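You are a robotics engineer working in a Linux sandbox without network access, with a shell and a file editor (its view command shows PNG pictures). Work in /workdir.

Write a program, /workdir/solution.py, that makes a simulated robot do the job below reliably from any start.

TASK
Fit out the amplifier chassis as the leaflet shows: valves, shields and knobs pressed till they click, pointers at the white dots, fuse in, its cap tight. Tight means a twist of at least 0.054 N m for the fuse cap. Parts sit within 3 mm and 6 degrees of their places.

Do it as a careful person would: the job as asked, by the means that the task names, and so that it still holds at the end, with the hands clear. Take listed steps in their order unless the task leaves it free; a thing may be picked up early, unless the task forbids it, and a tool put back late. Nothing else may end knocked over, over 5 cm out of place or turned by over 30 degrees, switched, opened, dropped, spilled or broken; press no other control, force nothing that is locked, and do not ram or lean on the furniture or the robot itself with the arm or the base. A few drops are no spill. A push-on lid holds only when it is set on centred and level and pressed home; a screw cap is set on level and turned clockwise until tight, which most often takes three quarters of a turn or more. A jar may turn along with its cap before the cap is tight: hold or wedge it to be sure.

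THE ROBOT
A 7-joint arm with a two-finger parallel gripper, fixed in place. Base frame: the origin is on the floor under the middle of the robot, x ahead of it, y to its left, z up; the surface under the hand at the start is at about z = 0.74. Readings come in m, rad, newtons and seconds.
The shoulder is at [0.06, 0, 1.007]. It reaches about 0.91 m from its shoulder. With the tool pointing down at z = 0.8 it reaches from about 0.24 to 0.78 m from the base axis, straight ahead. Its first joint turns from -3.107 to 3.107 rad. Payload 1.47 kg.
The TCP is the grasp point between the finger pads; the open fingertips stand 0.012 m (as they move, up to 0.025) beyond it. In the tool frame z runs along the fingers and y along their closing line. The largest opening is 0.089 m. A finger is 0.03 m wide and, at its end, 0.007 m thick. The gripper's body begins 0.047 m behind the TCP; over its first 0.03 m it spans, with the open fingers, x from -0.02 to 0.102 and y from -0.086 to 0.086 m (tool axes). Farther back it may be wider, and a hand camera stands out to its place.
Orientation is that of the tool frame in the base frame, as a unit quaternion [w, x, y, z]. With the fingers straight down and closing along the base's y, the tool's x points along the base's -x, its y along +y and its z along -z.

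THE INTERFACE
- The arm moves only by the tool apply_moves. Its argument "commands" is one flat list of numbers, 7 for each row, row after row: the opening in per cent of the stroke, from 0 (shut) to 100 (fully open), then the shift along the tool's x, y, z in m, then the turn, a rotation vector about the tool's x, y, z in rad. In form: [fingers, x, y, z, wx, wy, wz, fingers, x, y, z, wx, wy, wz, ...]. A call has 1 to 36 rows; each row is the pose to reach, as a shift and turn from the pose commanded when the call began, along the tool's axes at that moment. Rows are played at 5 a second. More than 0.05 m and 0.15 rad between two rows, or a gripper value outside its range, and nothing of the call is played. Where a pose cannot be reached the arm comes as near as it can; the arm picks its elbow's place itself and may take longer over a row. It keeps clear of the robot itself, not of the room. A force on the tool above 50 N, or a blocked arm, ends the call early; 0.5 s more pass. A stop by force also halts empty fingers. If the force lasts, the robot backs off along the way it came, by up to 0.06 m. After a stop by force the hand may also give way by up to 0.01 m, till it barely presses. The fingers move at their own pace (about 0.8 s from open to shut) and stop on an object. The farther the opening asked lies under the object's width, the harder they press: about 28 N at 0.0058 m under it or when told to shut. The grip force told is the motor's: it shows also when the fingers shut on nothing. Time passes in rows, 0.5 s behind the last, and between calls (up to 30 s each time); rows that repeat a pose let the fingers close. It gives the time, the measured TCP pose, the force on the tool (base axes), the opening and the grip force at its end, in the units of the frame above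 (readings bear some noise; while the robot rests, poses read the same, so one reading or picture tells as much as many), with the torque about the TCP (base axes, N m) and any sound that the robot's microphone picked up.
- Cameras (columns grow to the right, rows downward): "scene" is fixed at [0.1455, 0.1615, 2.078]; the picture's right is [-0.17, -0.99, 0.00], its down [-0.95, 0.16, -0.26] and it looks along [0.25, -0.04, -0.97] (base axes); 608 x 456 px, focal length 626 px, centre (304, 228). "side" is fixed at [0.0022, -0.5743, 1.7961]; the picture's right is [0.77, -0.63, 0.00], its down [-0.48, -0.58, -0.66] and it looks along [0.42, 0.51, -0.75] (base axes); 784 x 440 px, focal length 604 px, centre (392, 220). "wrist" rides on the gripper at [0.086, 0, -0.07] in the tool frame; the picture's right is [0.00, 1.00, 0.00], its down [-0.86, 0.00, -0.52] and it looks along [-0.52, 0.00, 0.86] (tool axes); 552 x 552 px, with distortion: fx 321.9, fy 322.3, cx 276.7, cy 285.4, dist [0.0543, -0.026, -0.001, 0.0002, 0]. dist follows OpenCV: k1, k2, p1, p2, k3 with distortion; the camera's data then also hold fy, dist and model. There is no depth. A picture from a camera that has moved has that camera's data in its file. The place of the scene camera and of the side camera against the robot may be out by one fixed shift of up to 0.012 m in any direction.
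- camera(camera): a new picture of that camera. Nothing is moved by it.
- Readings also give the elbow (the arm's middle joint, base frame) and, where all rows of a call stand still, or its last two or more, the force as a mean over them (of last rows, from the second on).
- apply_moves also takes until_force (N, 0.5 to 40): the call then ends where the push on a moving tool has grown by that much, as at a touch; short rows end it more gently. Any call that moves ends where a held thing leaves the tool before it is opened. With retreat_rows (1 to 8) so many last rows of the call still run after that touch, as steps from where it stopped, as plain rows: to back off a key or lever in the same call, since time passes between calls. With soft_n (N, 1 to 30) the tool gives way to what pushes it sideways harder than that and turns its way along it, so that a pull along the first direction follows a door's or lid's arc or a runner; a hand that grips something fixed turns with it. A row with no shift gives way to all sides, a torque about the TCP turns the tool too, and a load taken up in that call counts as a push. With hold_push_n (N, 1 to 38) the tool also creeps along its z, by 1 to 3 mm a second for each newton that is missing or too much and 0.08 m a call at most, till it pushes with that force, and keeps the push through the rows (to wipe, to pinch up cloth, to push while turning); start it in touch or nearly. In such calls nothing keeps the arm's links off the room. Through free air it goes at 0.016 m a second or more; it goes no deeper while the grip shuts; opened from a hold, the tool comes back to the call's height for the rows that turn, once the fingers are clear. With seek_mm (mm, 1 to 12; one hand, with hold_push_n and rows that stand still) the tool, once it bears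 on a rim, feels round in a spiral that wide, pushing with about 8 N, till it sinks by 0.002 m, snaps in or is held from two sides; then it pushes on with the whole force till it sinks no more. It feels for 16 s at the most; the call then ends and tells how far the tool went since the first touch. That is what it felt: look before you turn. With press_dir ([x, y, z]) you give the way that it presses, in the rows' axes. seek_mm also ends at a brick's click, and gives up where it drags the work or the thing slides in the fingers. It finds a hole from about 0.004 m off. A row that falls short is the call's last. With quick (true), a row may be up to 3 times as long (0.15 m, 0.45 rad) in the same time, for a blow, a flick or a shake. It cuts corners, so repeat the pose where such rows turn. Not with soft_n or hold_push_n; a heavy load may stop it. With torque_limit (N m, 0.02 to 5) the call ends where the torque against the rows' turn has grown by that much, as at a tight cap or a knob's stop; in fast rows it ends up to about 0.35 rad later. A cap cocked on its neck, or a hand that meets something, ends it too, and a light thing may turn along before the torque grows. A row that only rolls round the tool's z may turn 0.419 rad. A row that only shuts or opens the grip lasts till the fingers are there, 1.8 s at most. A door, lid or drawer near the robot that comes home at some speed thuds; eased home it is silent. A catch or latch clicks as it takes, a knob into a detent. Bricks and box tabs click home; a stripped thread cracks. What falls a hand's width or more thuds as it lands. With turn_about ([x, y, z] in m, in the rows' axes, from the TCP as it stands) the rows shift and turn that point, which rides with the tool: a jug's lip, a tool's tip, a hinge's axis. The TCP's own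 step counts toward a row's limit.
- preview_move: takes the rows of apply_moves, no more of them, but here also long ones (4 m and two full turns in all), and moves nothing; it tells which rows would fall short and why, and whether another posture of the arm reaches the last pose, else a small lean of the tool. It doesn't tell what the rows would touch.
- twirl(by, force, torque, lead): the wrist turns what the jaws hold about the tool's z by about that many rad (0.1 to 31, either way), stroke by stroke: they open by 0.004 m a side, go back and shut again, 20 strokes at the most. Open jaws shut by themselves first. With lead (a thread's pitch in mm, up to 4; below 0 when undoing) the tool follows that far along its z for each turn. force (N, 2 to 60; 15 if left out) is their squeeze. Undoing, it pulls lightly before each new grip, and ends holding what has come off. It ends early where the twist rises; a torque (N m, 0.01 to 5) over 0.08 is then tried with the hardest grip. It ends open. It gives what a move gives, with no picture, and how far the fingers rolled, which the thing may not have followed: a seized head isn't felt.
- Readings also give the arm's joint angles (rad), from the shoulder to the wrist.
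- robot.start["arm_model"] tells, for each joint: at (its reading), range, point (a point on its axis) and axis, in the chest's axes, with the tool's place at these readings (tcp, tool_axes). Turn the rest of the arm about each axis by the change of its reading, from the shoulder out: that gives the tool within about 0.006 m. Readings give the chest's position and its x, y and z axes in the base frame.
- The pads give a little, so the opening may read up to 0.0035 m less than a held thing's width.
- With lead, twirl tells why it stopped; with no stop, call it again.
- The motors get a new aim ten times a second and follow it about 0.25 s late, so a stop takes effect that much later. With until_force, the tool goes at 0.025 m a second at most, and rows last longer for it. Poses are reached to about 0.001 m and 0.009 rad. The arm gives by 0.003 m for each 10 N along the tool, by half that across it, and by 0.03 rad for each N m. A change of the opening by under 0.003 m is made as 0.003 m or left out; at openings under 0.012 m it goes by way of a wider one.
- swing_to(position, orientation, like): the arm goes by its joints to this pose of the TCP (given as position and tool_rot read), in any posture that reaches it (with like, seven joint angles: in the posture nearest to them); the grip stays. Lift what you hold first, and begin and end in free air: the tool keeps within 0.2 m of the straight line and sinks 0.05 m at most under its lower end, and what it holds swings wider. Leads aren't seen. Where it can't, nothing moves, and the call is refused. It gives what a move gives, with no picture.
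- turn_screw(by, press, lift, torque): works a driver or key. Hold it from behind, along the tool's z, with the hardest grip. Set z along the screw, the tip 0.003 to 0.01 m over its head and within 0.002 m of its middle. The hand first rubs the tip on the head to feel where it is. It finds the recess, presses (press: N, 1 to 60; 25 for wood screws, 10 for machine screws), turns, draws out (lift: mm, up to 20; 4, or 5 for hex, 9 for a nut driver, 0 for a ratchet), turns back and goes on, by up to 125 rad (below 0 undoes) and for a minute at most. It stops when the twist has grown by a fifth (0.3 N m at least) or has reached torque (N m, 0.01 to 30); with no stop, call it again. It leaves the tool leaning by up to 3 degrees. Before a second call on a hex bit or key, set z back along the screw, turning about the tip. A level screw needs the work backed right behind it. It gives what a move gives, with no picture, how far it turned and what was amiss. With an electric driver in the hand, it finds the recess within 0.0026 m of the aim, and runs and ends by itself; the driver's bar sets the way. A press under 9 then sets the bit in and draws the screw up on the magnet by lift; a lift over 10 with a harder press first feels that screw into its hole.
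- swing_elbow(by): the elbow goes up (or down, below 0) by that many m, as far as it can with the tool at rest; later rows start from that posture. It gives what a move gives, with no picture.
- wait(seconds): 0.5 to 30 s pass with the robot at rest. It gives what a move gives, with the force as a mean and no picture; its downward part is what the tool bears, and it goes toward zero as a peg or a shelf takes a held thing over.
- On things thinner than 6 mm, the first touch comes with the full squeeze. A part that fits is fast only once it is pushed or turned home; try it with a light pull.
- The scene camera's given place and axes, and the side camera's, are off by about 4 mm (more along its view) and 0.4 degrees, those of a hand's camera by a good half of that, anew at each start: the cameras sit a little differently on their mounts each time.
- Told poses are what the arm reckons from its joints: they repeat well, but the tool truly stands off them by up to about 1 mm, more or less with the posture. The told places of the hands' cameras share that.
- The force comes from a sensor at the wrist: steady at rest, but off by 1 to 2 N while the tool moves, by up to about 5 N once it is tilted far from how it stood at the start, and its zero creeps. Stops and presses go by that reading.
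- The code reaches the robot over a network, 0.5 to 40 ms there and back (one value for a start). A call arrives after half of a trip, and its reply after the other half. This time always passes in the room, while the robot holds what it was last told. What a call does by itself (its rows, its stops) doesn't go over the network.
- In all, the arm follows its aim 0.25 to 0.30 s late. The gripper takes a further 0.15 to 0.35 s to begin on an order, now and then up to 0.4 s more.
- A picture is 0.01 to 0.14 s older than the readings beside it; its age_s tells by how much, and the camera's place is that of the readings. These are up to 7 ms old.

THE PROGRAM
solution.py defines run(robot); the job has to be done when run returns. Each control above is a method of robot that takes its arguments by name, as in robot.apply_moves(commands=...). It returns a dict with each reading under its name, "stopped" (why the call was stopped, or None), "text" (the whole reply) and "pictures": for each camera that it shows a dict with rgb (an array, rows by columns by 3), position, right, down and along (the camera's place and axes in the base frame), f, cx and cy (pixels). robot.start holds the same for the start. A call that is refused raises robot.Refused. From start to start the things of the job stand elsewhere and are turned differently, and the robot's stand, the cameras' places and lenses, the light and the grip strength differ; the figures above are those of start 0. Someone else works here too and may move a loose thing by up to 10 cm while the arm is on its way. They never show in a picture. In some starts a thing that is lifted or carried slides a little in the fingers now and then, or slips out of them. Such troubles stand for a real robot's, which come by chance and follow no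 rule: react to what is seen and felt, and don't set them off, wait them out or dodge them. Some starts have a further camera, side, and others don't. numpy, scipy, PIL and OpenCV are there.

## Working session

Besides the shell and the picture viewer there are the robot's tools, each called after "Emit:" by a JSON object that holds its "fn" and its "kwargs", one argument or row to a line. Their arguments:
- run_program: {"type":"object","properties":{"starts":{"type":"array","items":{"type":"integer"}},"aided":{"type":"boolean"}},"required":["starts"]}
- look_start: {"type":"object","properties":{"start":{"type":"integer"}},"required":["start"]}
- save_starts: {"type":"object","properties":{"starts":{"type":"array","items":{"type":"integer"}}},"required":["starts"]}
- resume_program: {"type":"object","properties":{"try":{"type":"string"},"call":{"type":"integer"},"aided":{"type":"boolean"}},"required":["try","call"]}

Start 0 reads:
clock: 0.0
position: [0.3925, 0.2125, 1.072]
tool_rot: [0.0, 0.0, 1.0, 0.0]
wrist_force: [0.0, 0.0, 0.0]
torque: [0.0, 0.0, 0.0]
gripper_width: 0.0888
grip_force: 0.1
joint angles: [0.993, -0.309, -0.36, 2.032, -0.108, 1.4, -2.473]
elbow: [0.0521, -0.045, 1.3009]
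chest position: [0.0, 0.0001, 1.0069]
chest axes: [[1.0, -0.0002, 0.0], [0.0002, 1.0, 0.0], [0.0, 0.0, 1.0]]
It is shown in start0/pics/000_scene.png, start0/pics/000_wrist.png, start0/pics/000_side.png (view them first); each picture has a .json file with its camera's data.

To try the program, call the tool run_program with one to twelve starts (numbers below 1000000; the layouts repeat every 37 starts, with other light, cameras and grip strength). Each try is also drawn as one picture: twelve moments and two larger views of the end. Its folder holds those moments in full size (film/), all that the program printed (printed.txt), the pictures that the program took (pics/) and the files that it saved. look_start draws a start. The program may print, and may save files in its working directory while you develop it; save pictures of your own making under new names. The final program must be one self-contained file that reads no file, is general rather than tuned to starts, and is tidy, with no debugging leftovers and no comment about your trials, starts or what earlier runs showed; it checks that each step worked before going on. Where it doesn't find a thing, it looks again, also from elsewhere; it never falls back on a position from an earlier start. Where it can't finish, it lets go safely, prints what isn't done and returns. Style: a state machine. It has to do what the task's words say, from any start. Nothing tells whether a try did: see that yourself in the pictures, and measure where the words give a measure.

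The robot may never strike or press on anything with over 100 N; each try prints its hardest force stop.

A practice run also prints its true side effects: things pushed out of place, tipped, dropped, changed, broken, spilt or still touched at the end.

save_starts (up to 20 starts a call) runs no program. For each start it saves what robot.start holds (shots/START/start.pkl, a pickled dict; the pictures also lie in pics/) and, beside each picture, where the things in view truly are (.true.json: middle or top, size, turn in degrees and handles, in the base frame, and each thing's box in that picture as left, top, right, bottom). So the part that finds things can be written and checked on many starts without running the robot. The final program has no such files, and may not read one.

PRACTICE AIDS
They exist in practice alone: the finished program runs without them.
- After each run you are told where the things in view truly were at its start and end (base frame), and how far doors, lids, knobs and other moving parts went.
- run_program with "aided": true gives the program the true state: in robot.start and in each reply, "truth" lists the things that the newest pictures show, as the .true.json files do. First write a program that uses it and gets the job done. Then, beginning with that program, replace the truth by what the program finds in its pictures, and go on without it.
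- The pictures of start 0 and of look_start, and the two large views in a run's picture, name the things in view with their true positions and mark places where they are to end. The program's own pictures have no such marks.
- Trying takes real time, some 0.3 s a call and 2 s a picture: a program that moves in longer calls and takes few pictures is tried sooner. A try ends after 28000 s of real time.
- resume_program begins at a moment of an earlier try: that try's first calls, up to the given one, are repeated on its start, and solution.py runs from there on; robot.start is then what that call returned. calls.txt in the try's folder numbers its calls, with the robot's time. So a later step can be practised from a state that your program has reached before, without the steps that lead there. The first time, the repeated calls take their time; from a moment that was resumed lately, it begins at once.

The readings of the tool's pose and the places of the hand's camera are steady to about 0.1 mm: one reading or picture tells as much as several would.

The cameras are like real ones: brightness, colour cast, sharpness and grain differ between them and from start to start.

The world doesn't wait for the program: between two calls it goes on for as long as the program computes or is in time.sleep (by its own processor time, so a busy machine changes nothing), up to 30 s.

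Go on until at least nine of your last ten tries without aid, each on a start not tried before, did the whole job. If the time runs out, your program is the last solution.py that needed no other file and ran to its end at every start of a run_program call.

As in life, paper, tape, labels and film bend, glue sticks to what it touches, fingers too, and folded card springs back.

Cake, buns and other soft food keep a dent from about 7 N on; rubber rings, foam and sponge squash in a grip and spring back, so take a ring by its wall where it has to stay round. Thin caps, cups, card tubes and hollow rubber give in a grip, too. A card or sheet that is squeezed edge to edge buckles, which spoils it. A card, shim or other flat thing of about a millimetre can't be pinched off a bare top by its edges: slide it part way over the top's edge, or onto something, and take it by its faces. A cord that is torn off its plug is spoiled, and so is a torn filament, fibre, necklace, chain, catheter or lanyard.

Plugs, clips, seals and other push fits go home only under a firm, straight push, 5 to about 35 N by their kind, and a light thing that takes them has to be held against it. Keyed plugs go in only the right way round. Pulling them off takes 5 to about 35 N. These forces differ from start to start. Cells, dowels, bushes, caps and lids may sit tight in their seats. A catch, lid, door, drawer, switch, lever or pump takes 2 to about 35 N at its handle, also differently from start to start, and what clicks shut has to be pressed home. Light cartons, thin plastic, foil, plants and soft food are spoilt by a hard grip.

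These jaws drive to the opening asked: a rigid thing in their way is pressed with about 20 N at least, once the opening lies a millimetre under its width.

```bash
cd /workdir; ls -laR . | head -50; cat start0/pics/*.json; nproc; python3 -V
```

```text
.:
total 16
drwxr-xr-x  4 agent agent 4096 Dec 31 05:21 .
drwxr-xr-x 22 root  root  4096 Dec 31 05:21 ..
drwxr-xr-x  2 agent agent 4096 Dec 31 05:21 pics
drwxr-xr-x  3 agent agent 4096 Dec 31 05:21 start0

./pics:
total 8
drwxr-xr-x 2 agent agent 4096 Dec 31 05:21 .
drwxr-xr-x 4 agent agent 4096 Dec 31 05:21 ..

./start0:
total 12
drwxr-xr-x 3 agent agent 4096 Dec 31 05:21 .
drwxr-xr-x 4 agent agent 4096 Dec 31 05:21 ..
drwxr-xr-x 2 agent agent 4096 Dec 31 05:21 pics

./start0/pics:
total 1348
drwxr-xr-x 2 agent agent   4096 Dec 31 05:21 .
drwxr-xr-x 3 agent agent   4096 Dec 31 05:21 ..
-rw-r--r-- 1 agent agent    197 Jan  1  1970 000_scene.json
-rw-r--r-- 1 agent agent 423874 Jan  1  1970 000_scene.png
-rw-r--r-- 1 agent agent    199 Jan  1  1970 000_side.json
-rw-r--r-- 1 agent agent 526007 Jan  1  1970 000_side.png
-rw-r--r-- 1 agent agent    272 Jan  1  1970 000_wrist.json
-rw-r--r-- 1 agent agent 404761 Jan  1  1970 000_wrist.png
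{"position": [0.1455, 0.1615, 2.078], "right": [-0.1682, -0.9858, 0.0], "down": [-0.9529, 0.1626, -0.256], "along": [0.2524, -0.0431, -0.9667], "f": 626.4, "cx": 304.0, "cy": 228.0, "age_s": 0.079}{"position": [0.0022, -0.5743, 1.7961], "right": [0.7746, -0.6324, 0.0], "down": [-0.4765, -0.5836, -0.6576], "along": [0.4159, 0.5094, -0.7534], "f": 604.4, "cx": 392.0, "cy": 220.0, "age_s": 0.086}{"position": [0.3067, 0.2123, 1.1417], "right": [0.0016, 1.0, -0.0009], "down": [0.856, -0.0009, 0.5171], "along": [0.5171, -0.0016, -0.856], "f": 321.9, "cx": 276.7, "cy": 285.4, "fy": 322.3, "dist": [0.0543, -0.026, -0.001, 0.0002, 0], "model": "radial", "age_s": 0.088}2
Python 3.13.15
```

View /workdir/start0/pics/000_scene.png

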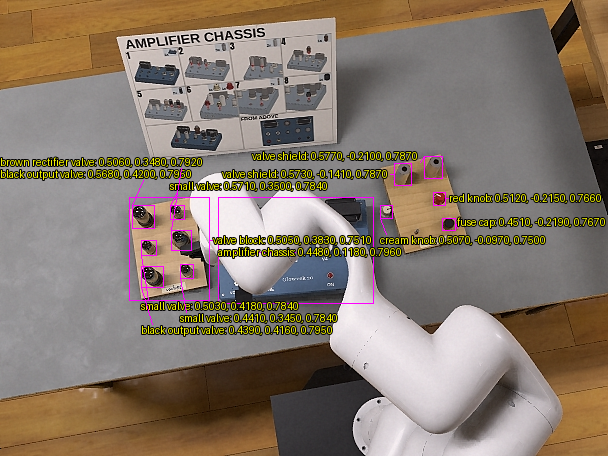

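View /workdir/start0/pics/000_wrist.png

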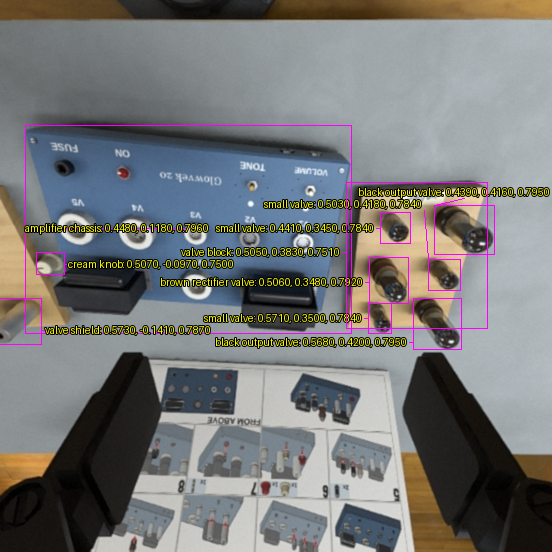

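View /workdir/start0/pics/000_side.png

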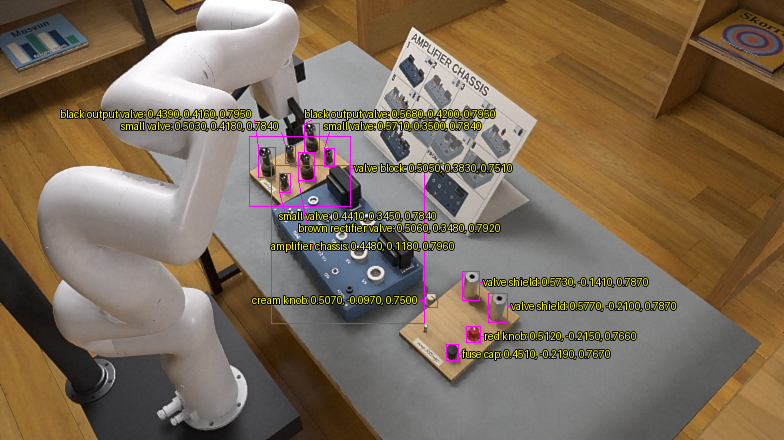

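Emit:
{"fn": "save_starts", "kwargs": {
  "starts": [0,1,2,3,4,5,6,7,8,9,10,11,12,13,14,15,16,17,18,19]
}}

```text
shots/0: start.pkl, pics/000_scene.true.json, pics/000_wrist.true.json, pics/000_side.true.json
shots/1: start.pkl, pics/000_scene.true.json, pics/000_wrist.true.json, pics/000_side.true.json
shots/2: start.pkl, pics/000_scene.true.json, pics/000_wrist.true.json, pics/000_side.true.json
shots/3: start.pkl, pics/000_scene.true.json, pics/000_wrist.true.json, pics/000_side.true.json
shots/4: start.pkl, pics/000_scene.true.json, pics/000_wrist.true.json, pics/000_side.true.json
shots/5: start.pkl, pics/000_scene.true.json, pics/000_wrist.true.json, pics/000_side.true.json
shots/6: start.pkl, pics/000_scene.true.json, pics/000_wrist.true.json, pics/000_side.true.json
shots/7: start.pkl, pics/000_scene.true.json, pics/000_wrist.true.json, pics/000_side.true.json
shots/8: start.pkl, pics/000_scene.true.json, pics/000_wrist.true.json, pics/000_side.true.json
shots/9: start.pkl, pics/000_scene.true.json, pics/000_wrist.true.json, pics/000_side.true.json
shots/10: start.pkl, pics/000_scene.true.json, pics/000_wrist.true.json, pics/000_side.true.json
shots/11: start.pkl, pics/000_scene.true.json, pics/000_wrist.true.json, pics/000_side.true.json
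shots/12: start.pkl, pics/000_scene.true.json, pics/000_wrist.true.json, pics/000_side.true.json
shots/13: start.pkl, pics/000_scene.true.json, pics/000_wrist.true.json, pics/000_side.true.json
shots/14: start.pkl, pics/000_scene.true.json, pics/000_wrist.true.json, pics/000_side.true.json
shots/15: start.pkl, pics/000_scene.true.json, pics/000_wrist.true.json, pics/000_side.true.json
shots/16: start.pkl, pics/000_scene.true.json, pics/000_wrist.true.json, pics/000_side.true.json
shots/17: start.pkl, pics/000_scene.true.json, pics/000_wrist.true.json, pics/000_side.true.json
shots/18: start.pkl, pics/000_scene.true.json, pics/000_wrist.true.json, pics/000_side.true.json
shots/19: start.pkl, pics/000_scene.true.json, pics/000_wrist.true.json, pics/000_side.true.json
```

```bash
cd /workdir; ls -R shots | head -30; cat shots/0/pics/*.true.json | head -200; pip list 2>/dev/null; free -g
```

```text
shots:
0
1
10
11
12
13
14
15
16
17
18
19
2
3
4
5
6
7
8
9

shots/0:
pics
start.pkl

shots/0/pics:
000_scene.json
000_scene.png
000_scene.true.json
{"time_s": 0.0, "things": [{"name": "amplifier chassis", "centre": [0.448, 0.118, 0.796], "size": [0.32, 0.19, 0.113], "yaw": -95.0, "tilt": 0, "foot_top_z": [0.74, 0.853], "box": [218, 197, 373, 303]}, {"name": "small valve", "centre": [0.571, 0.35, 0.784], "size": [0.022, 0.022, 0.057], "yaw": -88.0, "tilt": 0, "foot_top_z": [0.755, 0.813], "box": [170, 205, 184, 219]}, {"name": "small valve", "centre": [0.503, 0.418, 0.784], "size": [0.022, 0.022, 0.057], "yaw": -88.0, "tilt": 0, "foot_top_z": [0.755, 0.813], "box": [141, 240, 156, 255]}, {"name": "small valve", "centre": [0.441, 0.345, 0.784], "size": [0.022, 0.022, 0.057], "yaw": -88.0, "tilt": 0, "foot_top_z": [0.755, 0.813], "box": [180, 264, 193, 278]}, {"name": "valve shield",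 "centre": [0.573, -0.141, 0.787], "size": [0.028, 0.028, 0.062], "yaw": -86.0, "tilt": 0, "foot_top_z": [0.756, 0.818], "box": [394, 163, 411, 185]}, {"name": "valve shield", "centre": [0.577, -0.21, 0.787], "size": [0.028, 0.028, 0.062], "yaw": -86.0, "tilt": 0, "foot_top_z": [0.756, 0.818], "box": [424, 156, 442, 178]}, {"name": "black output valve", "centre": [0.568, 0.42, 0.795], "size": [0.032, 0.032, 0.091], "yaw": -88.0, "tilt": 0, "foot_top_z": [0.75, 0.841], "box": [132, 205, 154, 228]}, {"name": "black output valve", "centre": [0.439, 0.416, 0.795], "size": [0.032, 0.032, 0.091], "yaw": -88.0, "tilt": 0, "foot_top_z": [0.75, 0.841], "box": [141, 266, 163, 287]}, {"name": "brown rectifier valve", "centre": [0.506, 0.348, 0.792], "size": [0.037, 0.037, 0.085], "yaw": -88.0, "tilt": 0, "foot_top_z": [0.75, 0.835], "box": [171, 230, 191, 250]}, {"name": "red knob", "centre": [0.512, -0.215, 0.766], "size": [0.025, 0.025, 0.02], "yaw": -36.0, "tilt": 0, "foot_top_z": [0.756, 0.776], "box": [433, 192, 445, 205]}, {"name": "cream knob", "centre": [0.507, -0.097, 0.75], "size": [0.025, 0.025, 0.02], "yaw": -177.0, "tilt": 0, "foot_top_z": [0.74, 0.76], "box": [380, 205, 392, 218]}, {"name": "fuse cap", "centre": [0.451, -0.219, 0.767], "size": [0.022, 0.022, 0.023], "yaw": -86.0, "tilt": 0, "foot_top_z": [0.756, 0.779], "box": [442, 218, 455, 230]}, {"name": "valve block", "centre": [0.505, 0.383, 0.751], "size": [0.14, 0.2, 0.022], "yaw": -88.0, "tilt": 0, "foot_top_z": [0.74, 0.762], "box": [129, 197, 209, 300]}]}{"time_s": 0.0, "things": [{"name": "amplifier chassis", "centre": [0.448, 0.118, 0.796], "size": [0.32, 0.19, 0.113], "yaw": -95.0, "tilt": 0, "foot_top_z": [0.74, 0.853], "box": [271, 165, 424, 323]}, {"name": "small valve", "centre": [0.571, 0.35, 0.784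], "size": [0.022, 0.022, 0.057], "yaw": -88.0, "tilt": 0, "foot_top_z": [0.755, 0.813], "box": [324, 148, 334, 166]}, {"name": "small valve", "centre": [0.503, 0.418, 0.784], "size": [0.022, 0.022, 0.057], "yaw": -88.0, "tilt": 0, "foot_top_z": [0.755, 0.813], "box": [285, 145, 295, 163]}, {"name": "small valve", "centre": [0.441, 0.345, 0.784], "size": [0.022, 0.022, 0.057], "yaw": -88.0, "tilt": 0, "foot_top_z": [0.755, 0.813], "box": [279, 173, 290, 192]}, {"name": "valve shield", "centre": [0.573, -0.141, 0.787], "size": [0.028, 0.028, 0.062], "yaw": -86.0, "tilt": 0, "foot_top_z": [0.756, 0.818], "box": [462, 271, 479, 300]}, {"name": "valve shield", "centre": [0.577, -0.21, 0.787], "size": [0.028, 0.028, 0.062], "yaw": -86.0, "tilt": 0, "foot_top_z": [0.756, 0.818], "box": [488, 293, 507, 322]}, {"name": "black output valve", "centre": [0.568, 0.42, 0.795], "size": [0.032, 0.032, 0.091], "yaw": -88.0, "tilt": 0, "foot_top_z": [0.75, 0.841], "box": [304, 123, 319, 153]}, {"name": "black output valve", "centre": [0.439, 0.416, 0.795], "size": [0.032, 0.032, 0.091], "yaw": -88.0, "tilt": 0, "foot_top_z": [0.75, 0.841], "box": [258, 147, 275, 177]}, {"name": "brown rectifier valve", "centre": [0.506, 0.348, 0.792], "size": [0.037, 0.037, 0.085], "yaw": -88.0, "tilt": 0, "foot_top_z": [0.75, 0.835], "box": [298, 152, 314, 180]}, {"name": "red knob", "centre": [0.512, -0.215, 0.766], "size": [0.025, 0.025, 0.02], "yaw": -36.0, "tilt": 0, "foot_top_z": [0.756, 0.776], "box": [466, 326, 480, 342]}, {"name": "cream knob", "centre": [0.507, -0.097, 0.75], "size": [0.025, 0.025, 0.02], "yaw": -177.0, "tilt": 0, "foot_top_z": [0.74, 0.76], "box": [424, 293, 437, 307]}, {"name": "fuse cap", "centre": [0.451, -0.219, 0.767], "size": [0.022, 0.022, 0.023], "yaw": -86.0, "tilt":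 0, "foot_top_z": [0.756, 0.779], "box": [446, 344, 458, 360]}, {"name": "valve block", "centre": [0.505, 0.383, 0.751], "size": [0.14, 0.2, 0.022], "yaw": -88.0, "tilt": 0, "foot_top_z": [0.74, 0.762], "box": [249, 136, 350, 206]}]}{"time_s": 0.0, "things": [{"name": "amplifier chassis", "centre": [0.448, 0.118, 0.796], "size": [0.32, 0.19, 0.113], "yaw": -95.0, "tilt": 0, "foot_top_z": [0.74, 0.853], "box": [25, 125, 351, 333]}, {"name": "small valve", "centre": [0.571, 0.35, 0.784], "size": [0.022, 0.022, 0.057], "yaw": -88.0, "tilt": 0, "foot_top_z": [0.755, 0.813], "box": [368, 303, 391, 333]}, {"name": "small valve", "centre": [0.503, 0.418, 0.784], "size": [0.022, 0.022, 0.057], "yaw": -88.0, "tilt": 0, "foot_top_z": [0.755, 0.813], "box": [428, 259, 460, 290]}, {"name": "small valve", "centre": [0.441, 0.345, 0.784], "size": [0.022, 0.022, 0.057], "yaw": -88.0, "tilt": 0, "foot_top_z": [0.755, 0.813], "box": [380, 212, 410, 243]}, {"name": "valve shield", "centre": [0.573, -0.141, 0.787], "size": [0.028, 0.028, 0.062], "yaw": -86.0, "tilt": 0, "foot_top_z": [0.756, 0.818], "box": [-10, 298, 41, 344]}, {"name": "valve shield", "centre": [0.577, -0.21, 0.787], "size": [0.028, 0.028, 0.062], "yaw": -86.0, "tilt": 0, "foot_top_z": [0.756, 0.818]}, {"name": "black output valve", "centre": [0.568, 0.42, 0.795], "size": [0.032, 0.032, 0.091], "yaw": -88.0, "tilt": 0, "foot_top_z": [0.75, 0.841], "box": [413, 298, 461, 349]}, {"name": "black output valve", "centre": [0.439, 0.416, 0.795], "size": [0.032, 0.032, 0.091], "yaw": -88.0, "tilt": 0, "foot_top_z": [0.75, 0.841], "box": [434, 205, 494, 254]}, {"name": "brown rectifier valve", "centre": [0.506, 0.348, 0.792], "size": [0.037, 0.037, 0.085], "yaw": -88.0, "tilt": 0, "foot_top_z": [0.75, 0.835], "box": [369, 257, 408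, 303]}, {"name": "red knob", "centre": [0.512, -0.215, 0.766], "size": [0.025, 0.025, 0.02], "yaw": -36.0, "tilt": 0, "foot_top_z": [0.756, 0.776]}, {"name": "cream knob", "centre": [0.507, -0.097, 0.75], "size": [0.025, 0.025, 0.02], "yaw": -177.0, "tilt": 0, "foot_top_z": [0.74, 0.76], "box": [36, 252, 64, 274]}, {"name": "fuse cap", "centre": [0.451, -0.219, 0.767], "size": [0.022, 0.022, 0.023], "yaw": -86.0, "tilt": 0, "foot_top_z": [0.756, 0.779]}, {"name": "valve block", "centre": [0.505, 0.383, 0.751], "size": [0.14, 0.2, 0.022], "yaw": -88.0, "tilt": 0, "foot_top_z": [0.74, 0.762], "box": [346, 182, 487, 328]}]}               total        used        free      shared  buff/cache   available
Mem:               3           0           3           0           0           3
Swap:              0           0           0
```

Emit:
{"fn": "save_starts", "kwargs": {
  "starts": [20,21,22,23,24,25,26,27,28,29,30,31,32,33,34,35,36,37,38,39]
}}

```text
shots/20: start.pkl, pics/000_scene.true.json, pics/000_wrist.true.json, pics/000_side.true.json
shots/21: start.pkl, pics/000_scene.true.json, pics/000_wrist.true.json, pics/000_side.true.json
shots/22: start.pkl, pics/000_scene.true.json, pics/000_wrist.true.json, pics/000_side.true.json
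shots/23: start.pkl, pics/000_scene.true.json, pics/000_wrist.true.json, pics/000_side.true.json
shots/24: start.pkl, pics/000_scene.true.json, pics/000_wrist.true.json, pics/000_side.true.json
shots/25: start.pkl, pics/000_scene.true.json, pics/000_wrist.true.json, pics/000_side.true.json
shots/26: start.pkl, pics/000_scene.true.json, pics/000_wrist.true.json, pics/000_side.true.json
shots/27: start.pkl, pics/000_scene.true.json, pics/000_wrist.true.json, pics/000_side.true.json
shots/28: start.pkl, pics/000_scene.true.json, pics/000_wrist.true.json, pics/000_side.true.json
shots/29: start.pkl, pics/000_scene.true.json, pics/000_wrist.true.json, pics/000_side.true.json
shots/30: start.pkl, pics/000_scene.true.json, pics/000_wrist.true.json, pics/000_side.true.json
shots/31: start.pkl, pics/000_scene.true.json, pics/000_wrist.true.json, pics/000_side.true.json
shots/32: start.pkl, pics/000_scene.true.json, pics/000_wrist.true.json, pics/000_side.true.json
shots/33: start.pkl, pics/000_scene.true.json, pics/000_wrist.true.json, pics/000_side.true.json
shots/34: start.pkl, pics/000_scene.true.json, pics/000_wrist.true.json, pics/000_side.true.json
shots/35: start.pkl, pics/000_scene.true.json, pics/000_wrist.true.json, pics/000_side.true.json
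shots/36: start.pkl, pics/000_scene.true.json, pics/000_wrist.true.json, pics/000_side.true.json
shots/37: start.pkl, pics/000_scene.true.json, pics/000_wrist.true.json, pics/000_side.true.json
shots/38: start.pkl, pics/000_scene.true.json, pics/000_wrist.true.json, pics/000_side.true.json
shots/39: start.pkl, pics/000_scene.true.json, pics/000_wrist.true.json, pics/000_side.true.json
```

```bash
cd /workdir; mkdir -p tmp; python3 -c "
import pickle,numpy,scipy,cv2,PIL
print(numpy.__version__,scipy.__version__,cv2.__version__,PIL.__version__)
d=pickle.load(open('shots/0/start.pkl','rb'))
for k,v in d.items():
    if k!='pictures': print(k,':',v)
for k,v in d['pictures'].items(): print(k,{a:(b if a!='rgb' else b.shape) for a,b in v.items()})
"; python3 -c "import torch" ; python3 -c "import sklearn"; python3 -c "import matplotlib"; python3 -c "import numba"; which gcc g++ cc; python3 -c "help('modules')" 2>/dev/null | head -80; lscpu | head -40
```

```text
2.3.5 1.16.1 4.12.0 12.3.0
stopped : None
text : clock: 0.0
position: [0.3925, 0.2125, 1.072]
tool_rot: [0.0, 0.0, 1.0, 0.0]
wrist_force: [0.0, 0.0, 0.0]
torque: [0.0, 0.0, 0.0]
gripper_width: 0.0888
grip_force: 0.1
joint angles: [0.993, -0.309, -0.36, 2.032, -0.108, 1.4, -2.473]
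elbow: [0.0521, -0.045, 1.3009]
chest position: [0.0, 0.0001, 1.0069]
chest axes: [[1.0, -0.0002, 0.0], [0.0002, 1.0, 0.0], [0.0, 0.0, 1.0]]
clock : 0.0
position : [0.3925, 0.2125, 1.072]
tool_rot : [0.0, 0.0, 1.0, 0.0]
wrist_force : [0.0, 0.0, 0.0]
torque : [0.0, 0.0, 0.0]
gripper_width : 0.0888
grip_force : 0.1
joint angles : [0.993, -0.309, -0.36, 2.032, -0.108, 1.4, -2.473]
elbow : [0.0521, -0.045, 1.3009]
chest position : [0.0, 0.0001, 1.0069]
chest axes : [[1.0, -0.0002, 0.0], [0.0002, 1.0, 0.0], [0.0, 0.0, 1.0]]
arm_model : {'at': [0.99327, -0.30823, -0.35901, 2.03226, -0.10838, 1.4001, -2.47331], 'range': [[-3.05433, 3.05433], [-2.02458, 2.05949], [-3.05433, 3.05433], [-0.05236, 3.15905], [-3.05433, 3.05433], [-1.65806, 3.10669], [-3.05433, 3.05433]], 'point': [[0.06, 0.0, 0.0], [0.06, 0.0, 0.0], [0.0115, -0.0745, 0.2792], [0.0525, -0.0453, 0.2941], [0.3329, 0.1654, 0.3118], [0.3329, 0.1654, 0.3118], [0.3925, 0.2125, 0.2148]], 'axis': [[0.0, 0.0, 1.0], [-0.8378, 0.546, 0.0], [-0.1656, -0.2542, 0.9529], [-0.6016, 0.7917, 0.1066], [0.7734, 0.6107, -0.17], [-0.6197, 0.7849, 0.0001], [-0.0001, 0.0, -1.0]], 'slides': [False, False, False, False, False, False, False], 'tcp': [0.3925, 0.2125, 0.065], 'tool_axes': [[-1.0, 0.0, 0.0001], [0.0, 1.0, 0.0], [-0.0001, 0.0, -1.0]]}
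scene {'position': array([0.1455, 0.1615, 2.078 ]), 'right': array([-0.1682, -0.9858,  0.    ]), 'down': array([-0.9529,  0.1626, -0.256 ]), 'along': array([ 0.2524, -0.0431, -0.9667]), 'f': 626.4, 'cx': 304.0, 'cy': 228.0, 'age_s': 0.079, 'rgb': (456, 608, 3)}
wrist {'position': array([0.3067, 0.2123, 1.1417]), 'right': array([ 1.6e-03,  1.0e+00, -9.0e-04]), 'down': array([ 0.856 , -0.0009,  0.5171]), 'along': array([ 0.5171, -0.0016, -0.856 ]), 'f': 321.9, 'cx': 276.7, 'cy': 285.4, 'fy': 322.3, 'dist': array([ 0.0543, -0.026 , -0.001 ,  0.0002,  0.    ]), 'model': 'radial', 'age_s': 0.088, 'rgb': (552, 552, 3)}
side {'position': array([ 0.0022, -0.5743,  1.7961]), 'right': array([ 0.7746, -0.6324,  0.    ]), 'down': array([-0.4765, -0.5836, -0.6576]), 'along': array([ 0.4159,  0.5094, -0.7534]), 'f': 604.4, 'cx': 392.0, 'cy': 220.0, 'age_s': 0.086, 'rgb': (440, 784, 3)}

Please wait a moment while I gather a list of all available modules...

OpenGL              _stat               fcntl               readline
PIL                 _statistics         filecmp             reprlib
__future__          _string             fileinput           resource
__hello__           _strptime           fnmatch             rlcompleter
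__phello__          _struct             fractions           robot_link
_abc                _suggestions        fsspec              runpy
_aix_support        _symtable           ftplib              sched
_android_support    _sysconfig          functools           scipy
_apple_support      _sysconfigdata__linux_x86_64-linux-gnu gc                  secrets
_ast                _testbuffer         genericpath         select
_asyncio            _testcapi           getopt              selectors
_bisect             _testclinic         getpass             shelve
_blake2             _testclinic_limited gettext             shlex
_bz2                _testexternalinspection glfw                shutil
_codecs             _testimportmultiple glob                signal
_codecs_cn          _testinternalcapi   graphlib            site
_codecs_hk          _testlimitedcapi    grp                 smtplib
_codecs_iso2022     _testmultiphase     gzip                socket
_codecs_jp          _testsinglephase    hashlib             socketserver
_codecs_kr          _thread             heapq               sqlite3
_codecs_tw          _threading_local    hmac                sre_compile
_collections        _tokenize           html                sre_constants
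_collections_abc    _tracemalloc        http                sre_parse
_colorize           _typing             idlelib             ssl
_compat_pickle      _uuid               imaplib             stat
_compression        _warnings           importlib           statistics
_contextvars        _weakref            importlib_resources string
_csv                _weakrefset         inspect             stringprep
_ctypes             _xxtestfuzz         io                  struct
_ctypes_test        _zoneinfo           ipaddress           subprocess
_curses             abc                 itertools           symtable
_curses_panel       absl                json                sys
_datetime           antigravity         keyword             sysconfig
_dbm                argparse            linecache           syslog
_decimal            array               locale              tabnanny
_elementtree        ast                 logging             tarfile
_functools          asyncio             lzma                tempfile
_gdbm               atexit              mailbox             termios
_hashlib            base64              marshal             test
_heapq              bdb                 math                textwrap
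_imp                binascii            mimetypes           this
_interpchannels     bisect              mmap                threading
_interpqueues       builtins            modulefinder        time
_interpreters       bz2                 mujoco              timeit
_io                 cProfile            multiprocessing     tkinter
_ios_support        calendar            netrc               token
_json               cmath               ntpath              tokenize
_locale             cmd                 nturl2path          tomllib
_lsprof             code                numbers             trace
_lzma               codecs              numpy               traceback
_markupbase         codeop              opcode              tracemalloc
_md5                collections         operator            tty
_multibytecodec     colorsys            optparse            turtle
_multiprocessing    compileall          os                  turtledemo
_opcode             concurrent          pathlib             types
_opcode_metadata    configparser        pdb                 typing
_operator           contextlib          pickle              typing_extensions
_osx_support        contextvars         pickletools         unicodedata
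_pickle             copy                pkgutil             unittest
_posixshmem         copyreg             platform            urllib
_posixsubprocess    csv                 plistlib            uuid
_py_abc             ctypes              poplib              venv
_pydatetime         curses              posix               warnings
_pydecimal          cv2                 posixpath           wave
_pyio               dataclasses         pprint              weakref
_pylong             datetime            profile             webbrowser
_pyrepl             dbm                 pstats              wsgiref
_queue              decimal             pty                 xml
_random             difflib             pwd                 xmlrpc
_sha1               dis                 py_compile          xxlimited
_sha2               doctest             pyclbr              xxlimited_35
_sha3               email               pydoc               xxsubtype
_signal             encodings           pydoc_data          zipapp
_sitebuiltins       ensurepip           pyexpat             zipfile
_socket             enum                queue               zipimport
_sqlite3            errno               quopri              zipp
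_sre                etils               random              zlibTraceback (most recent call last):
  File "<string>", line 1, in <module>
    import torch
ModuleNotFoundError: No module named 'torch'
Traceback (most recent call last):
  File "<string>", line 1, in <module>
    import sklearn
ModuleNotFoundError: No module named 'sklearn'
Traceback (most recent call last):
  File "<string>", line 1, in <module>
    import matplotlib
ModuleNotFoundError: No module named 'matplotlib'
Traceback (most recent call last):
  File "<string>", line 1, in <module>
    import numba
ModuleNotFoundError: No module named 'numba'
which: no gcc in (/usr/local/sbin:/usr/local/bin:/usr/sbin:/usr/bin:/sbin:/bin)
which: no g++ in (/usr/local/sbin:/usr/local/bin:/usr/sbin:/usr/bin:/sbin:/bin)
which: no cc in (/usr/local/sbin:/usr/local/bin:/usr/sbin:/usr/bin:/sbin:/bin)
bash: lscpu: command not found
```

```bash
cd /workdir; cat > tmp/mont.py <<'E'
import cv2,numpy as np,sys
def mont(ims,cols,out,labels=None,scale=1):
    h=max(i.shape[0] for i in ims);w=max(i.shape[1] for i in ims)
    rows=(len(ims)+cols-1)//cols
    M=np.zeros((rows*h,cols*w,3),np.uint8)
    for k,i in enumerate(ims):
        i=i.copy()
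        if i.ndim==2: i=cv2.cvtColor(i,cv2.COLOR_GRAY2BGR)
        if labels: cv2.putText(i,str(labels[k]),(3,14),0,0.45,(0,255,255),1)
        M[k//cols*h:k//cols*h+i.shape[0],k%cols*w:k%cols*w+i.shape[1]]=i
    if scale!=1: M=cv2.resize(M,None,fx=scale,fy=scale,interpolation=cv2.INTER_AREA if scale<1 else cv2.INTER_CUBIC)
    cv2.imwrite(out,M)
E
cd tmp; python3 -c "
from mont import *
for a in range(4):
  r=range(a*9+1,a*9+10)
  mont([cv2.imread(f'../shots/{i}/pics/000_scene.png') for i in r],3,f'sc{a}.png',list(r))
  mont([cv2.imread(f'../shots/{i}/pics/000_wrist.png') for i in r],3,f'wr{a}.png',list(r))
"
cd ..; python3 - <<'E'
import json,pickle
for i in range(40):
    th={}
    for c in ['scene','side','wrist']:
        for t in json.load(open(f'shots/{i}/pics/000_{c}.true.json'))['things']:
            th[(t['name'],tuple(t['centre']))]=t
    d=pickle.load(open(f'shots/{i}/start.pkl','rb'))
    print(i,d['position'],list(d['pictures']), d['joint angles'])
    if i<4:
      for k,t in sorted(th.items()): print('   ',t['name'],t['centre'],t['size'],t['yaw'],t['tilt'],t['foot_top_z'])
    else:
      print('    ',[(t['name'][:9],t['centre'],t['yaw']) for k,t in sorted(th.items()) if t['name'] in('amplifier chassis','valve block') or t['tilt']>3 or t['name']=='fuse'])
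E
```

```text
0 [0.3925, 0.2125, 1.072] ['scene', 'wrist', 'side'] [0.993, -0.309, -0.36, 2.032, -0.108, 1.4, -2.473]
    amplifier chassis [0.448, 0.118, 0.796] [0.32, 0.19, 0.113] -95.0 0 [0.74, 0.853]
    black output valve [0.439, 0.416, 0.795] [0.032, 0.032, 0.091] -88.0 0 [0.75, 0.841]
    black output valve [0.568, 0.42, 0.795] [0.032, 0.032, 0.091] -88.0 0 [0.75, 0.841]
    brown rectifier valve [0.506, 0.348, 0.792] [0.037, 0.037, 0.085] -88.0 0 [0.75, 0.835]
    cream knob [0.507, -0.097, 0.75] [0.025, 0.025, 0.02] -177.0 0 [0.74, 0.76]
    fuse cap [0.451, -0.219, 0.767] [0.022, 0.022, 0.023] -86.0 0 [0.756, 0.779]
    red knob [0.512, -0.215, 0.766] [0.025, 0.025, 0.02] -36.0 0 [0.756, 0.776]
    small valve [0.441, 0.345, 0.784] [0.022, 0.022, 0.057] -88.0 0 [0.755, 0.813]
    small valve [0.503, 0.418, 0.784] [0.022, 0.022, 0.057] -88.0 0 [0.755, 0.813]
    small valve [0.571, 0.35, 0.784] [0.022, 0.022, 0.057] -88.0 0 [0.755, 0.813]
    valve block [0.505, 0.383, 0.751] [0.14, 0.2, 0.022] -88.0 0 [0.74, 0.762]
    valve shield [0.573, -0.141, 0.787] [0.028, 0.028, 0.062] -86.0 0 [0.756, 0.818]
    valve shield [0.577, -0.21, 0.787] [0.028, 0.028, 0.062] -86.0 0 [0.756, 0.818]
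1 [0.3882, 0.0358, 1.0873] ['scene', 'wrist', 'side'] [1.388, -0.883, -0.777, 2.117, -0.579, 1.712, -2.405]
    amplifier chassis [0.353, 0.417, 0.796] [0.32, 0.19, 0.113] -46.0 0 [0.74, 0.853]
    amplifier fuse [0.465, 0.192, 0.761] [0.006, 0.006, 0.032] -41.0 0 [0.745, 0.777]
    black output valve [0.07, 0.566, 0.795] [0.032, 0.032, 0.091] -41.0 0 [0.75, 0.841]
    black output valve [0.154, 0.665, 0.795] [0.032, 0.032, 0.091] -41.0 0 [0.75, 0.841]
    brown rectifier valve [0.165, 0.57, 0.792] [0.037, 0.037, 0.085] -41.0 0 [0.75, 0.835]
    cream knob [0.483, 0.286, 0.751] [0.025, 0.025, 0.02] 38.0 101 [0.732, 0.77]
    fittings block [0.532, 0.216, 0.748] [0.14, 0.2, 0.016] -41.0 0 [0.74, 0.756]
    fuse cap [0.497, 0.093, 0.751] [0.022, 0.022, 0.023] 70.0 0 [0.74, 0.763]
    red knob [0.558, 0.192, 0.766] [0.025, 0.025, 0.02] 9.0 0 [0.756, 0.776]
    small valve [0.112, 0.616, 0.784] [0.022, 0.022, 0.057] -41.0 0 [0.755, 0.813]
    small valve [0.189, 0.525, 0.751] [0.022, 0.022, 0.057] 49.0 90 [0.74, 0.762]
    small valve [0.267, 0.596, 0.75] [0.022, 0.022, 0.057] -61.0 90 [0.735, 0.766]
    valve shield [0.549, 0.287, 0.787] [0.028, 0.028, 0.062] -41.0 0 [0.756, 0.818]
    valve shield [0.601, 0.241, 0.787] [0.028, 0.028, 0.062] -41.0 0 [0.756, 0.818]
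2 [0.4154, -0.2333, 1.1067] ['scene', 'wrist', 'side'] [-0.632, -0.173, 0.045, 1.827, 0.007, 1.487, 2.55]
    amplifier chassis [0.431, 0.113, 0.796] [0.32, 0.19, 0.113] 169.0 0 [0.74, 0.853]
    amplifier fuse [0.403, -0.09, 0.761] [0.006, 0.006, 0.032] -90.0 0 [0.745, 0.777]
    black output valve [0.369, 0.494, 0.755] [0.032, 0.032, 0.091] 106.0 92 [0.734, 0.776]
    black output valve [0.547, 0.429, 0.795] [0.032, 0.032, 0.091] -93.0 0 [0.75, 0.841]
    brown rectifier valve [0.478, 0.363, 0.792] [0.037, 0.037, 0.085] -93.0 0 [0.75, 0.835]
    cream knob [0.472, -0.059, 0.766] [0.025, 0.025, 0.02] 23.0 0 [0.756, 0.776]
    fittings block [0.465, -0.125, 0.748] [0.14, 0.2, 0.016] -90.0 0 [0.74, 0.756]
    fuse cap [0.288, -0.148, 0.751] [0.022, 0.022, 0.023] 138.0 89 [0.735, 0.766]
    red knob [0.465, -0.16, 0.766] [0.025, 0.025, 0.02] -40.0 0 [0.756, 0.776]
    small valve [0.413, 0.367, 0.784] [0.022, 0.022, 0.057] -93.0 0 [0.755, 0.813]
    small valve [0.482, 0.433, 0.784] [0.022, 0.022, 0.057] -93.0 0 [0.755, 0.813]
    small valve [0.543, 0.359, 0.784] [0.022, 0.022, 0.057] -93.0 0 [0.755, 0.813]
    valve shield [0.59, -0.14, 0.763] [0.028, 0.028, 0.062] 0.0 73 [0.739, 0.786]
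    valve shield [0.596, -0.081, 0.754] [0.028, 0.028, 0.062] -38.0 90 [0.737, 0.771]
3 [0.2198, 0.347, 1.0727] ['scene', 'wrist', 'side'] [1.108, -0.328, 0.026, 2.07, 0.009, 1.4, -2.011]
    amplifier chassis [0.419, 0.371, 0.796] [0.32, 0.19, 0.113] -43.0 0 [0.74, 0.853]
    amplifier fuse [0.583, 0.165, 0.761] [0.006, 0.006, 0.032] -48.0 0 [0.745, 0.777]
    black output valve [0.201, 0.569, 0.795] [0.032, 0.032, 0.091] -45.0 0 [0.75, 0.841]
    black output valve [0.294, 0.66, 0.795] [0.032, 0.032, 0.091] -45.0 0 [0.75, 0.841]
    brown rectifier valve [0.297, 0.565, 0.792] [0.037, 0.037, 0.085] -45.0 0 [0.75, 0.835]
    cream knob [0.629, 0.207, 0.766] [0.025, 0.025, 0.02] -118.0 0 [0.756, 0.776]
    fuse cap [0.594, 0.071, 0.751] [0.022, 0.022, 0.023] -78.0 0 [0.74, 0.763]
    red knob [0.676, 0.155, 0.766] [0.025, 0.025, 0.02] 2.0 0 [0.756, 0.776]
    small valve [0.248, 0.615, 0.784] [0.022, 0.022, 0.057] -45.0 0 [0.755, 0.813]
    small valve [0.251, 0.519, 0.784] [0.022, 0.022, 0.057] -45.0 0 [0.755, 0.813]
    small valve [0.343, 0.61, 0.784] [0.022, 0.022, 0.057] -45.0 0 [0.755, 0.813]
    valve block [0.272, 0.59, 0.751] [0.14, 0.2, 0.022] -45.0 0 [0.74, 0.762]
    valve shield [0.601, 0.265, 0.754] [0.028, 0.028, 0.062] 131.0 90 [0.735, 0.774]
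    valve shield [0.724, 0.198, 0.787] [0.028, 0.028, 0.062] -48.0 0 [0.756, 0.818]
4 [0.1763, 0.3219, 1.0143] ['scene', 'wrist', 'side'] [1.241, -0.461, -0.014, 2.346, -0.007, 1.258, -1.911]
     [('amplifier', [0.434, 0.446, 0.796], 151.0), ('black out', [0.066, 0.554, 0.755], -143.0), ('valve blo', [0.19, 0.605, 0.751], -44.0), ('valve shi', [0.596, 0.356, 0.754], 129.0)]
5 [0.1224, 0.4766, 1.0393] ['scene', 'wrist', 'side'] [1.431, 0.005, 0.007, 1.829, 0.002, 1.309, -1.703]
     [('amplifier', [0.313, 0.403, 0.796], 65.0), ('black out', [0.033, 0.516, 0.755], -146.0), ('valve blo', [0.139, 0.597, 0.751], -36.0), ('valve shi', [0.516, 0.313, 0.754], 121.0), ('valve shi', [0.648, 0.243, 0.754], 36.0)]
6 [0.0914, 0.4754, 1.1009] ['scene', 'wrist', 'side'] [1.496, 0.0, 0.01, 1.656, -0.002, 1.485, -1.637]
     [('amplifier', [0.39, 0.473, 0.796], 30.0), ('black out', [0.084, 0.6, 0.755], -151.0), ('valve blo', [0.205, 0.659, 0.751], -44.0)]
7 [0.386, 0.2361, 1.1124] ['scene', 'wrist', 'side'] [0.796, -0.248, -0.143, 1.88, -0.035, 1.506, -2.482]
     [('amplifier', [0.41, 0.318, 0.796], -124.0), ('black out', [0.081, 0.477, 0.756], 55.0), ('fuse cap', [0.522, 0.05, 0.751], 50.0), ('small val', [0.289, 0.503, 0.751], -140.0)]
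8 [0.1135, 0.3739, 1.0866] ['scene', 'wrist', 'side'] [1.422, -0.339, 0.005, 2.039, 0.002, 1.442, -1.716]
     [('amplifier', [0.426, 0.438, 0.796], -43.0), ('black out', [0.111, 0.573, 0.756], -135.0), ('small val', [0.337, 0.69, 0.75], 44.0), ('valve blo', [0.216, 0.653, 0.751], -46.0), ('valve shi', [0.613, 0.314, 0.77], 138.0)]
9 [0.157, 0.3744, 1.0552] ['scene', 'wrist', 'side'] [1.258, -0.316, 0.049, 2.108, 0.017, 1.346, -1.843]
     [('amplifier', [0.469, 0.399, 0.796], -136.0), ('black out', [0.095, 0.584, 0.756], -132.0), ('fuse cap', [0.579, 0.089, 0.751], -74.0), ('valve blo', [0.211, 0.646, 0.751], -43.0), ('valve shi', [0.618, 0.362, 0.754], 131.0)]
10 [0.4155, 0.3353, 1.045] ['scene', 'wrist', 'side'] [0.726, 0.031, 0.031, 1.778, 0.0, 1.332, -2.384]
     [('amplifier', [0.431, 0.477, 0.796], -40.0), ('small val', [0.213, 0.535, 0.75], -35.0)]
11 [0.336, 0.1547, 1.0875] ['scene', 'wrist', 'side'] [1.122, -0.62, -0.428, 2.189, -0.243, 1.531, -2.365]
     [('amplifier', [0.485, 0.0, 0.796], -90.0), ('small val', [0.576, 0.194, 0.751], -15.0), ('valve blo', [0.493, 0.281, 0.751], -90.0), ('valve shi', [0.523, -0.215, 0.77], 98.0)]
12 [0.214, 0.304, 1.0493] ['scene', 'wrist', 'side'] [1.084, -0.473, 0.014, 2.253, 0.007, 1.36, -2.049]
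     [('amplifier', [0.377, 0.322, 0.796], -154.0), ('black out', [0.053, 0.478, 0.755], -126.0), ('small val', [0.21, 0.465, 0.75], -38.0), ('small val', [0.25, 0.637, 0.751], 136.0), ('valve blo', [0.169, 0.559, 0.751], -45.0), ('valve shi', [0.716, 0.228, 0.754], 54.0)]
13 [0.3596, 0.1636, 1.0407] ['scene', 'wrist', 'side'] [1.082, -0.536, -0.461, 2.269, -0.232, 1.367, -2.41]
     [('amplifier', [0.29, 0.441, 0.796], -120.0), ('black out', [-0.031, 0.588, 0.756], 167.0), ('cream kno', [0.415, 0.304, 0.751], -146.0), ('small val', [0.102, 0.508, 0.75], 110.0), ('small val', [0.233, 0.673, 0.75], 38.0)]
14 [0.3323, 0.1383, 1.0679] ['scene', 'wrist', 'side'] [1.094, -0.674, -0.438, 2.274, -0.269, 1.497, -2.379]
     [('amplifier', [0.429, 0.455, 0.796], -135.0), ('fuse cap', [0.635, 0.075, 0.751], -105.0), ('small val', [0.275, 0.546, 0.751], -133.0), ('small val', [0.381, 0.64, 0.75], 48.0), ('valve shi', [0.641, 0.488, 0.754], 95.0)]
15 [0.3216, 0.3148, 1.0396] ['scene', 'wrist', 'side'] [0.853, -0.234, 0.021, 2.079, 0.007, 1.299, -2.269]
     [('amplifier', [0.398, 0.429, 0.796], -140.0), ('small val', [0.357, 0.619, 0.751], 38.0)]
16 [0.1249, 0.5126, 1.1065] ['scene', 'wrist', 'side'] [1.442, 0.148, 0.003, 1.459, 0.0, 1.532, -1.696]
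     [('amplifier', [0.455, 0.501, 0.796], -46.0), ('black out', [0.06, 0.658, 0.756], 165.0), ('small val', [0.239, 0.576, 0.751], -133.0), ('small val', [0.331, 0.673, 0.751], -125.0), ('valve blo', [0.205, 0.665, 0.751], -45.0), ('valve shi', [0.722, 0.311, 0.754], -137.0)]
17 [0.3922, -0.2451, 1.0526] ['scene', 'wrist', 'side'] [-0.688, -0.225, 0.045, 2.032, 0.01, 1.333, 2.498]
     [('amplifier', [0.485, 0.0, 0.796], -90.0), ('black out', [0.648, 0.282, 0.755], -96.0), ('small val', [0.391, 0.202, 0.751], 159.0), ('small val', [0.592, 0.216, 0.751], -16.0), ('valve shi', [0.525, -0.202, 0.764], 99.0)]
18 [0.4328, 0.2361, 1.0575] ['scene', 'wrist', 'side'] [0.6, -0.129, -0.035, 1.923, -0.005, 1.347, -2.574]
     [('amplifier', [0.377, 0.389, 0.796], -131.0), ('black out', [0.055, 0.61, 0.756], 146.0), ('cream kno', [0.519, 0.27, 0.751], -138.0), ('small val', [0.32, 0.586, 0.751], -134.0), ('valve shi', [0.631, 0.343, 0.754], 68.0)]
19 [0.2478, 0.3068, 1.1079] ['scene', 'wrist', 'side'] [1.012, -0.391, 0.007, 2.021, 0.002, 1.51, -2.122]
     [('amplifier', [0.361, 0.33, 0.796], -119.0), ('black out', [0.046, 0.452, 0.756], -141.0), ('fuse cap', [0.431, 0.092, 0.751], -149.0), ('small val', [0.198, 0.465, 0.751], -135.0), ('small val', [0.278, 0.561, 0.751], 48.0), ('valve blo', [0.157, 0.565, 0.751], -47.0), ('valve shi', [0.683, 0.353, 0.754], 33.0)]
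20 [0.2599, 0.447, 1.0894] ['scene', 'wrist', 'side'] [1.147, 0.042, 0.002, 1.641, 0.0, 1.459, -1.991]
     [('amplifier', [0.387, 0.398, 0.796], 74.0), ('black out', [0.075, 0.569, 0.755], -133.0), ('small val', [0.328, 0.667, 0.75], 32.0), ('valve blo', [0.207, 0.601, 0.751], -49.0), ('valve shi', [0.691, 0.279, 0.764], 38.0)]
21 [0.2188, 0.3189, 1.0616] ['scene', 'wrist', 'side'] [1.122, -0.417, -0.01, 2.175, -0.005, 1.384, -2.028]
     [('amplifier', [0.369, 0.441, 0.796], -155.0), ('cream kno', [0.493, 0.361, 0.75], 116.0), ('small val', [0.205, 0.565, 0.751], -152.0), ('valve shi', [0.569, 0.346, 0.77], 149.0)]
22 [0.3922, 0.3626, 1.0591] ['scene', 'wrist', 'side'] [0.826, 0.042, 0.003, 1.728, 0.0, 1.372, -2.313]
     [('amplifier', [0.411, 0.433, 0.796], -138.0), ('black out', [0.076, 0.66, 0.755], 147.0), ('small val', [0.209, 0.539, 0.751], 2.0), ('valve shi', [0.577, 0.426, 0.754], 125.0)]
23 [0.0752, 0.3872, 1.1012] ['scene', 'wrist', 'side'] [1.527, -0.3, 0.002, 1.963, 0.0, 1.478, -1.613]
     [('amplifier', [0.368, 0.422, 0.796], -145.0), ('black out', [0.079, 0.548, 0.756], -1.0), ('valve blo', [0.174, 0.633, 0.751], -43.0), ('valve shi', [0.528, 0.364, 0.754], 141.0)]
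24 [0.0559, 0.5289, 1.0779] ['scene', 'wrist', 'side'] [1.574, 0.18, 0.005, 1.503, 0.0, 1.459, -1.564]
     [('amplifier', [0.378, 0.378, 0.796], -45.0), ('black out', [0.068, 0.483, 0.755], -127.0), ('small val', [0.186, 0.435, 0.75], -37.0), ('small val', [0.301, 0.594, 0.75], 18.0), ('valve blo', [0.169, 0.559, 0.751], -45.0), ('valve shi', [0.526, 0.274, 0.754], 132.0)]
25 [0.0165, 0.4766, 1.0429] ['scene', 'wrist', 'side'] [1.653, -0.003, 0.009, 1.827, 0.0, 1.318, -1.48]
     [('amplifier', [0.324, 0.463, 0.796], -46.0), ('black out', [-0.035, 0.564, 0.755], 131.0), ('cream kno', [0.425, 0.32, 0.751], -115.0), ('fuse cap', [0.387, 0.08, 0.751], -54.0), ('small val', [0.072, 0.534, 0.75], -71.0), ('valve blo', [0.086, 0.678, 0.751], -48.0)]
26 [0.3867, 0.254, 1.0717] ['scene', 'wrist', 'side'] [0.723, -0.222, -0.056, 1.974, -0.012, 1.389, -2.471]
     [('amplifier', [0.378, 0.449, 0.796], -45.0), ('fuse cap', [0.567, 0.081, 0.751], 44.0), ('small val', [0.21, 0.574, 0.75], 136.0), ('small val', [0.286, 0.623, 0.751], 48.0)]
27 [0.4239, 0.165, 1.0371] ['scene', 'wrist', 'side'] [1.491, -0.459, -0.88, 2.1, -0.358, 1.363, -2.4]
     [('amplifier', [0.289, 0.512, 0.796], 48.0), ('black out', [-0.01, 0.652, 0.756], 172.0), ('cream kno', [0.474, 0.368, 0.751], 129.0), ('small val', [0.222, 0.741, 0.751], 141.0)]
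28 [0.4088, 0.3438, 1.0534] ['scene', 'wrist', 'side'] [0.749, 0.035, 0.03, 1.752, -0.002, 1.356, -2.363]
     [('amplifier', [0.289, 0.485, 0.796], -37.0), ('fuse cap', [0.487, 0.126, 0.751], 179.0), ('small val', [0.082, 0.555, 0.75], -60.0), ('small val', [0.172, 0.728, 0.751], 119.0)]
29 [0.1933, 0.3277, 1.024] ['scene', 'wrist', 'side'] [1.204, -0.424, -0.016, 2.288, -0.007, 1.278, -1.951]
     [('amplifier', [0.287, 0.443, 0.796], 48.0), ('small val', [0.14, 0.546, 0.751], -155.0), ('small val', [0.219, 0.71, 0.75], 10.0), ('valve blo', [0.099, 0.629, 0.751], -45.0), ('valve shi', [0.528, 0.327, 0.77], 133.0)]
30 [-0.0774, 0.4739, 1.0333] ['scene', 'wrist', 'side'] [1.841, 0.049, 0.012, 1.794, 0.0, 1.3, -1.288]
     [('amplifier', [0.226, 0.496, 0.796], 43.0), ('black out', [-0.028, 0.524, 0.756], -62.0), ('small val', [0.218, 0.739, 0.751], -141.0), ('valve blo', [0.075, 0.655, 0.751], -44.0), ('valve shi', [0.466, 0.51, 0.754], 89.0)]
31 [0.3495, 0.1133, 1.1169] ['scene', 'wrist', 'side'] [1.126, -0.654, -0.489, 2.1, -0.29, 1.635, -2.433]
     [('amplifier', [0.272, 0.484, 0.796], -45.0), ('small val', [0.08, 0.578, 0.751], -147.0), ('small val', [0.174, 0.652, 0.751], -62.0), ('valve shi', [0.409, 0.371, 0.754], 136.0), ('valve shi', [0.591, 0.342, 0.754], 38.0)]
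32 [0.4225, 0.2235, 1.0272] ['scene', 'wrist', 'side'] [0.812, -0.183, -0.239, 2.059, -0.044, 1.26, -2.552]
     [('amplifier', [0.445, -0.05, 0.796], -59.0), ('black out', [0.332, 0.26, 0.755], -176.0), ('fuse cap', [0.341, -0.353, 0.751], 85.0), ('valve blo', [0.459, 0.225, 0.751], -90.0)]
33 [0.354, 0.2721, 1.1017] ['scene', 'wrist', 'side'] [0.75, -0.257, -0.003, 1.922, 0.0, 1.478, -2.393]
     [('amplifier', [0.252, 0.48, 0.796], 55.0), ('black out', [-0.027, 0.58, 0.756], 86.0), ('fuse cap', [0.434, 0.111, 0.751], -22.0), ('valve shi', [0.436, 0.381, 0.763], 137.0)]
34 [0.4117, 0.2122, 1.0571] ['scene', 'wrist', 'side'] [0.948, -0.251, -0.356, 2.028, -0.089, 1.349, -2.522]
     [('amplifier', [0.306, 0.431, 0.796], 57.0), ('valve shi', [0.458, 0.441, 0.754], -51.0)]
35 [0.136, 0.3646, 1.1148] ['scene', 'wrist', 'side'] [1.349, -0.344, 0.012, 1.962, 0.003, 1.524, -1.78]
     [('amplifier', [0.412, 0.461, 0.796], 64.0), ('cream kno', [0.612, 0.351, 0.751], 20.0), ('small val', [0.344, 0.74, 0.751], -132.0)]
36 [0.3977, 0.237, 1.0415] ['scene', 'wrist', 'side'] [0.812, -0.229, -0.18, 2.065, -0.044, 1.304, -2.494]
     [('amplifier', [0.466, 0.383, 0.796], 55.0), ('small val', [0.371, 0.664, 0.751], 135.0), ('valve shi', [0.594, 0.354, 0.754], 82.0)]
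37 [0.4191, -0.0916, 1.0949] ['scene', 'wrist', 'side'] [-1.655, -0.808, 0.897, 1.988, 0.609, 1.702, 2.293]
     [('amplifier', [0.448, 0.118, 0.796], -95.0)]
38 [-0.0279, 0.4464, 1.0347] ['scene', 'wrist', 'side'] [1.738, -0.082, 0.026, 1.937, 0.002, 1.286, -1.379]
     [('amplifier', [0.353, 0.417, 0.796], -46.0), ('cream kno', [0.483, 0.286, 0.751], 38.0), ('small val', [0.189, 0.525, 0.751], 49.0), ('small val', [0.267, 0.596, 0.75], -61.0), ('valve blo', [0.139, 0.593, 0.751], -41.0)]
39 [0.3695, 0.1295, 1.0703] ['scene', 'wrist', 'side'] [1.168, -0.606, -0.562, 2.192, -0.311, 1.485, -2.424]
     [('amplifier', [0.431, 0.113, 0.796], 169.0), ('black out', [0.369, 0.494, 0.755], 106.0), ('fuse cap', [0.288, -0.148, 0.751], 138.0), ('valve blo', [0.48, 0.398, 0.751], -93.0), ('valve shi', [0.59, -0.14, 0.763], 0.0), ('valve shi', [0.595, -0.081, 0.754], -38.0)]
```

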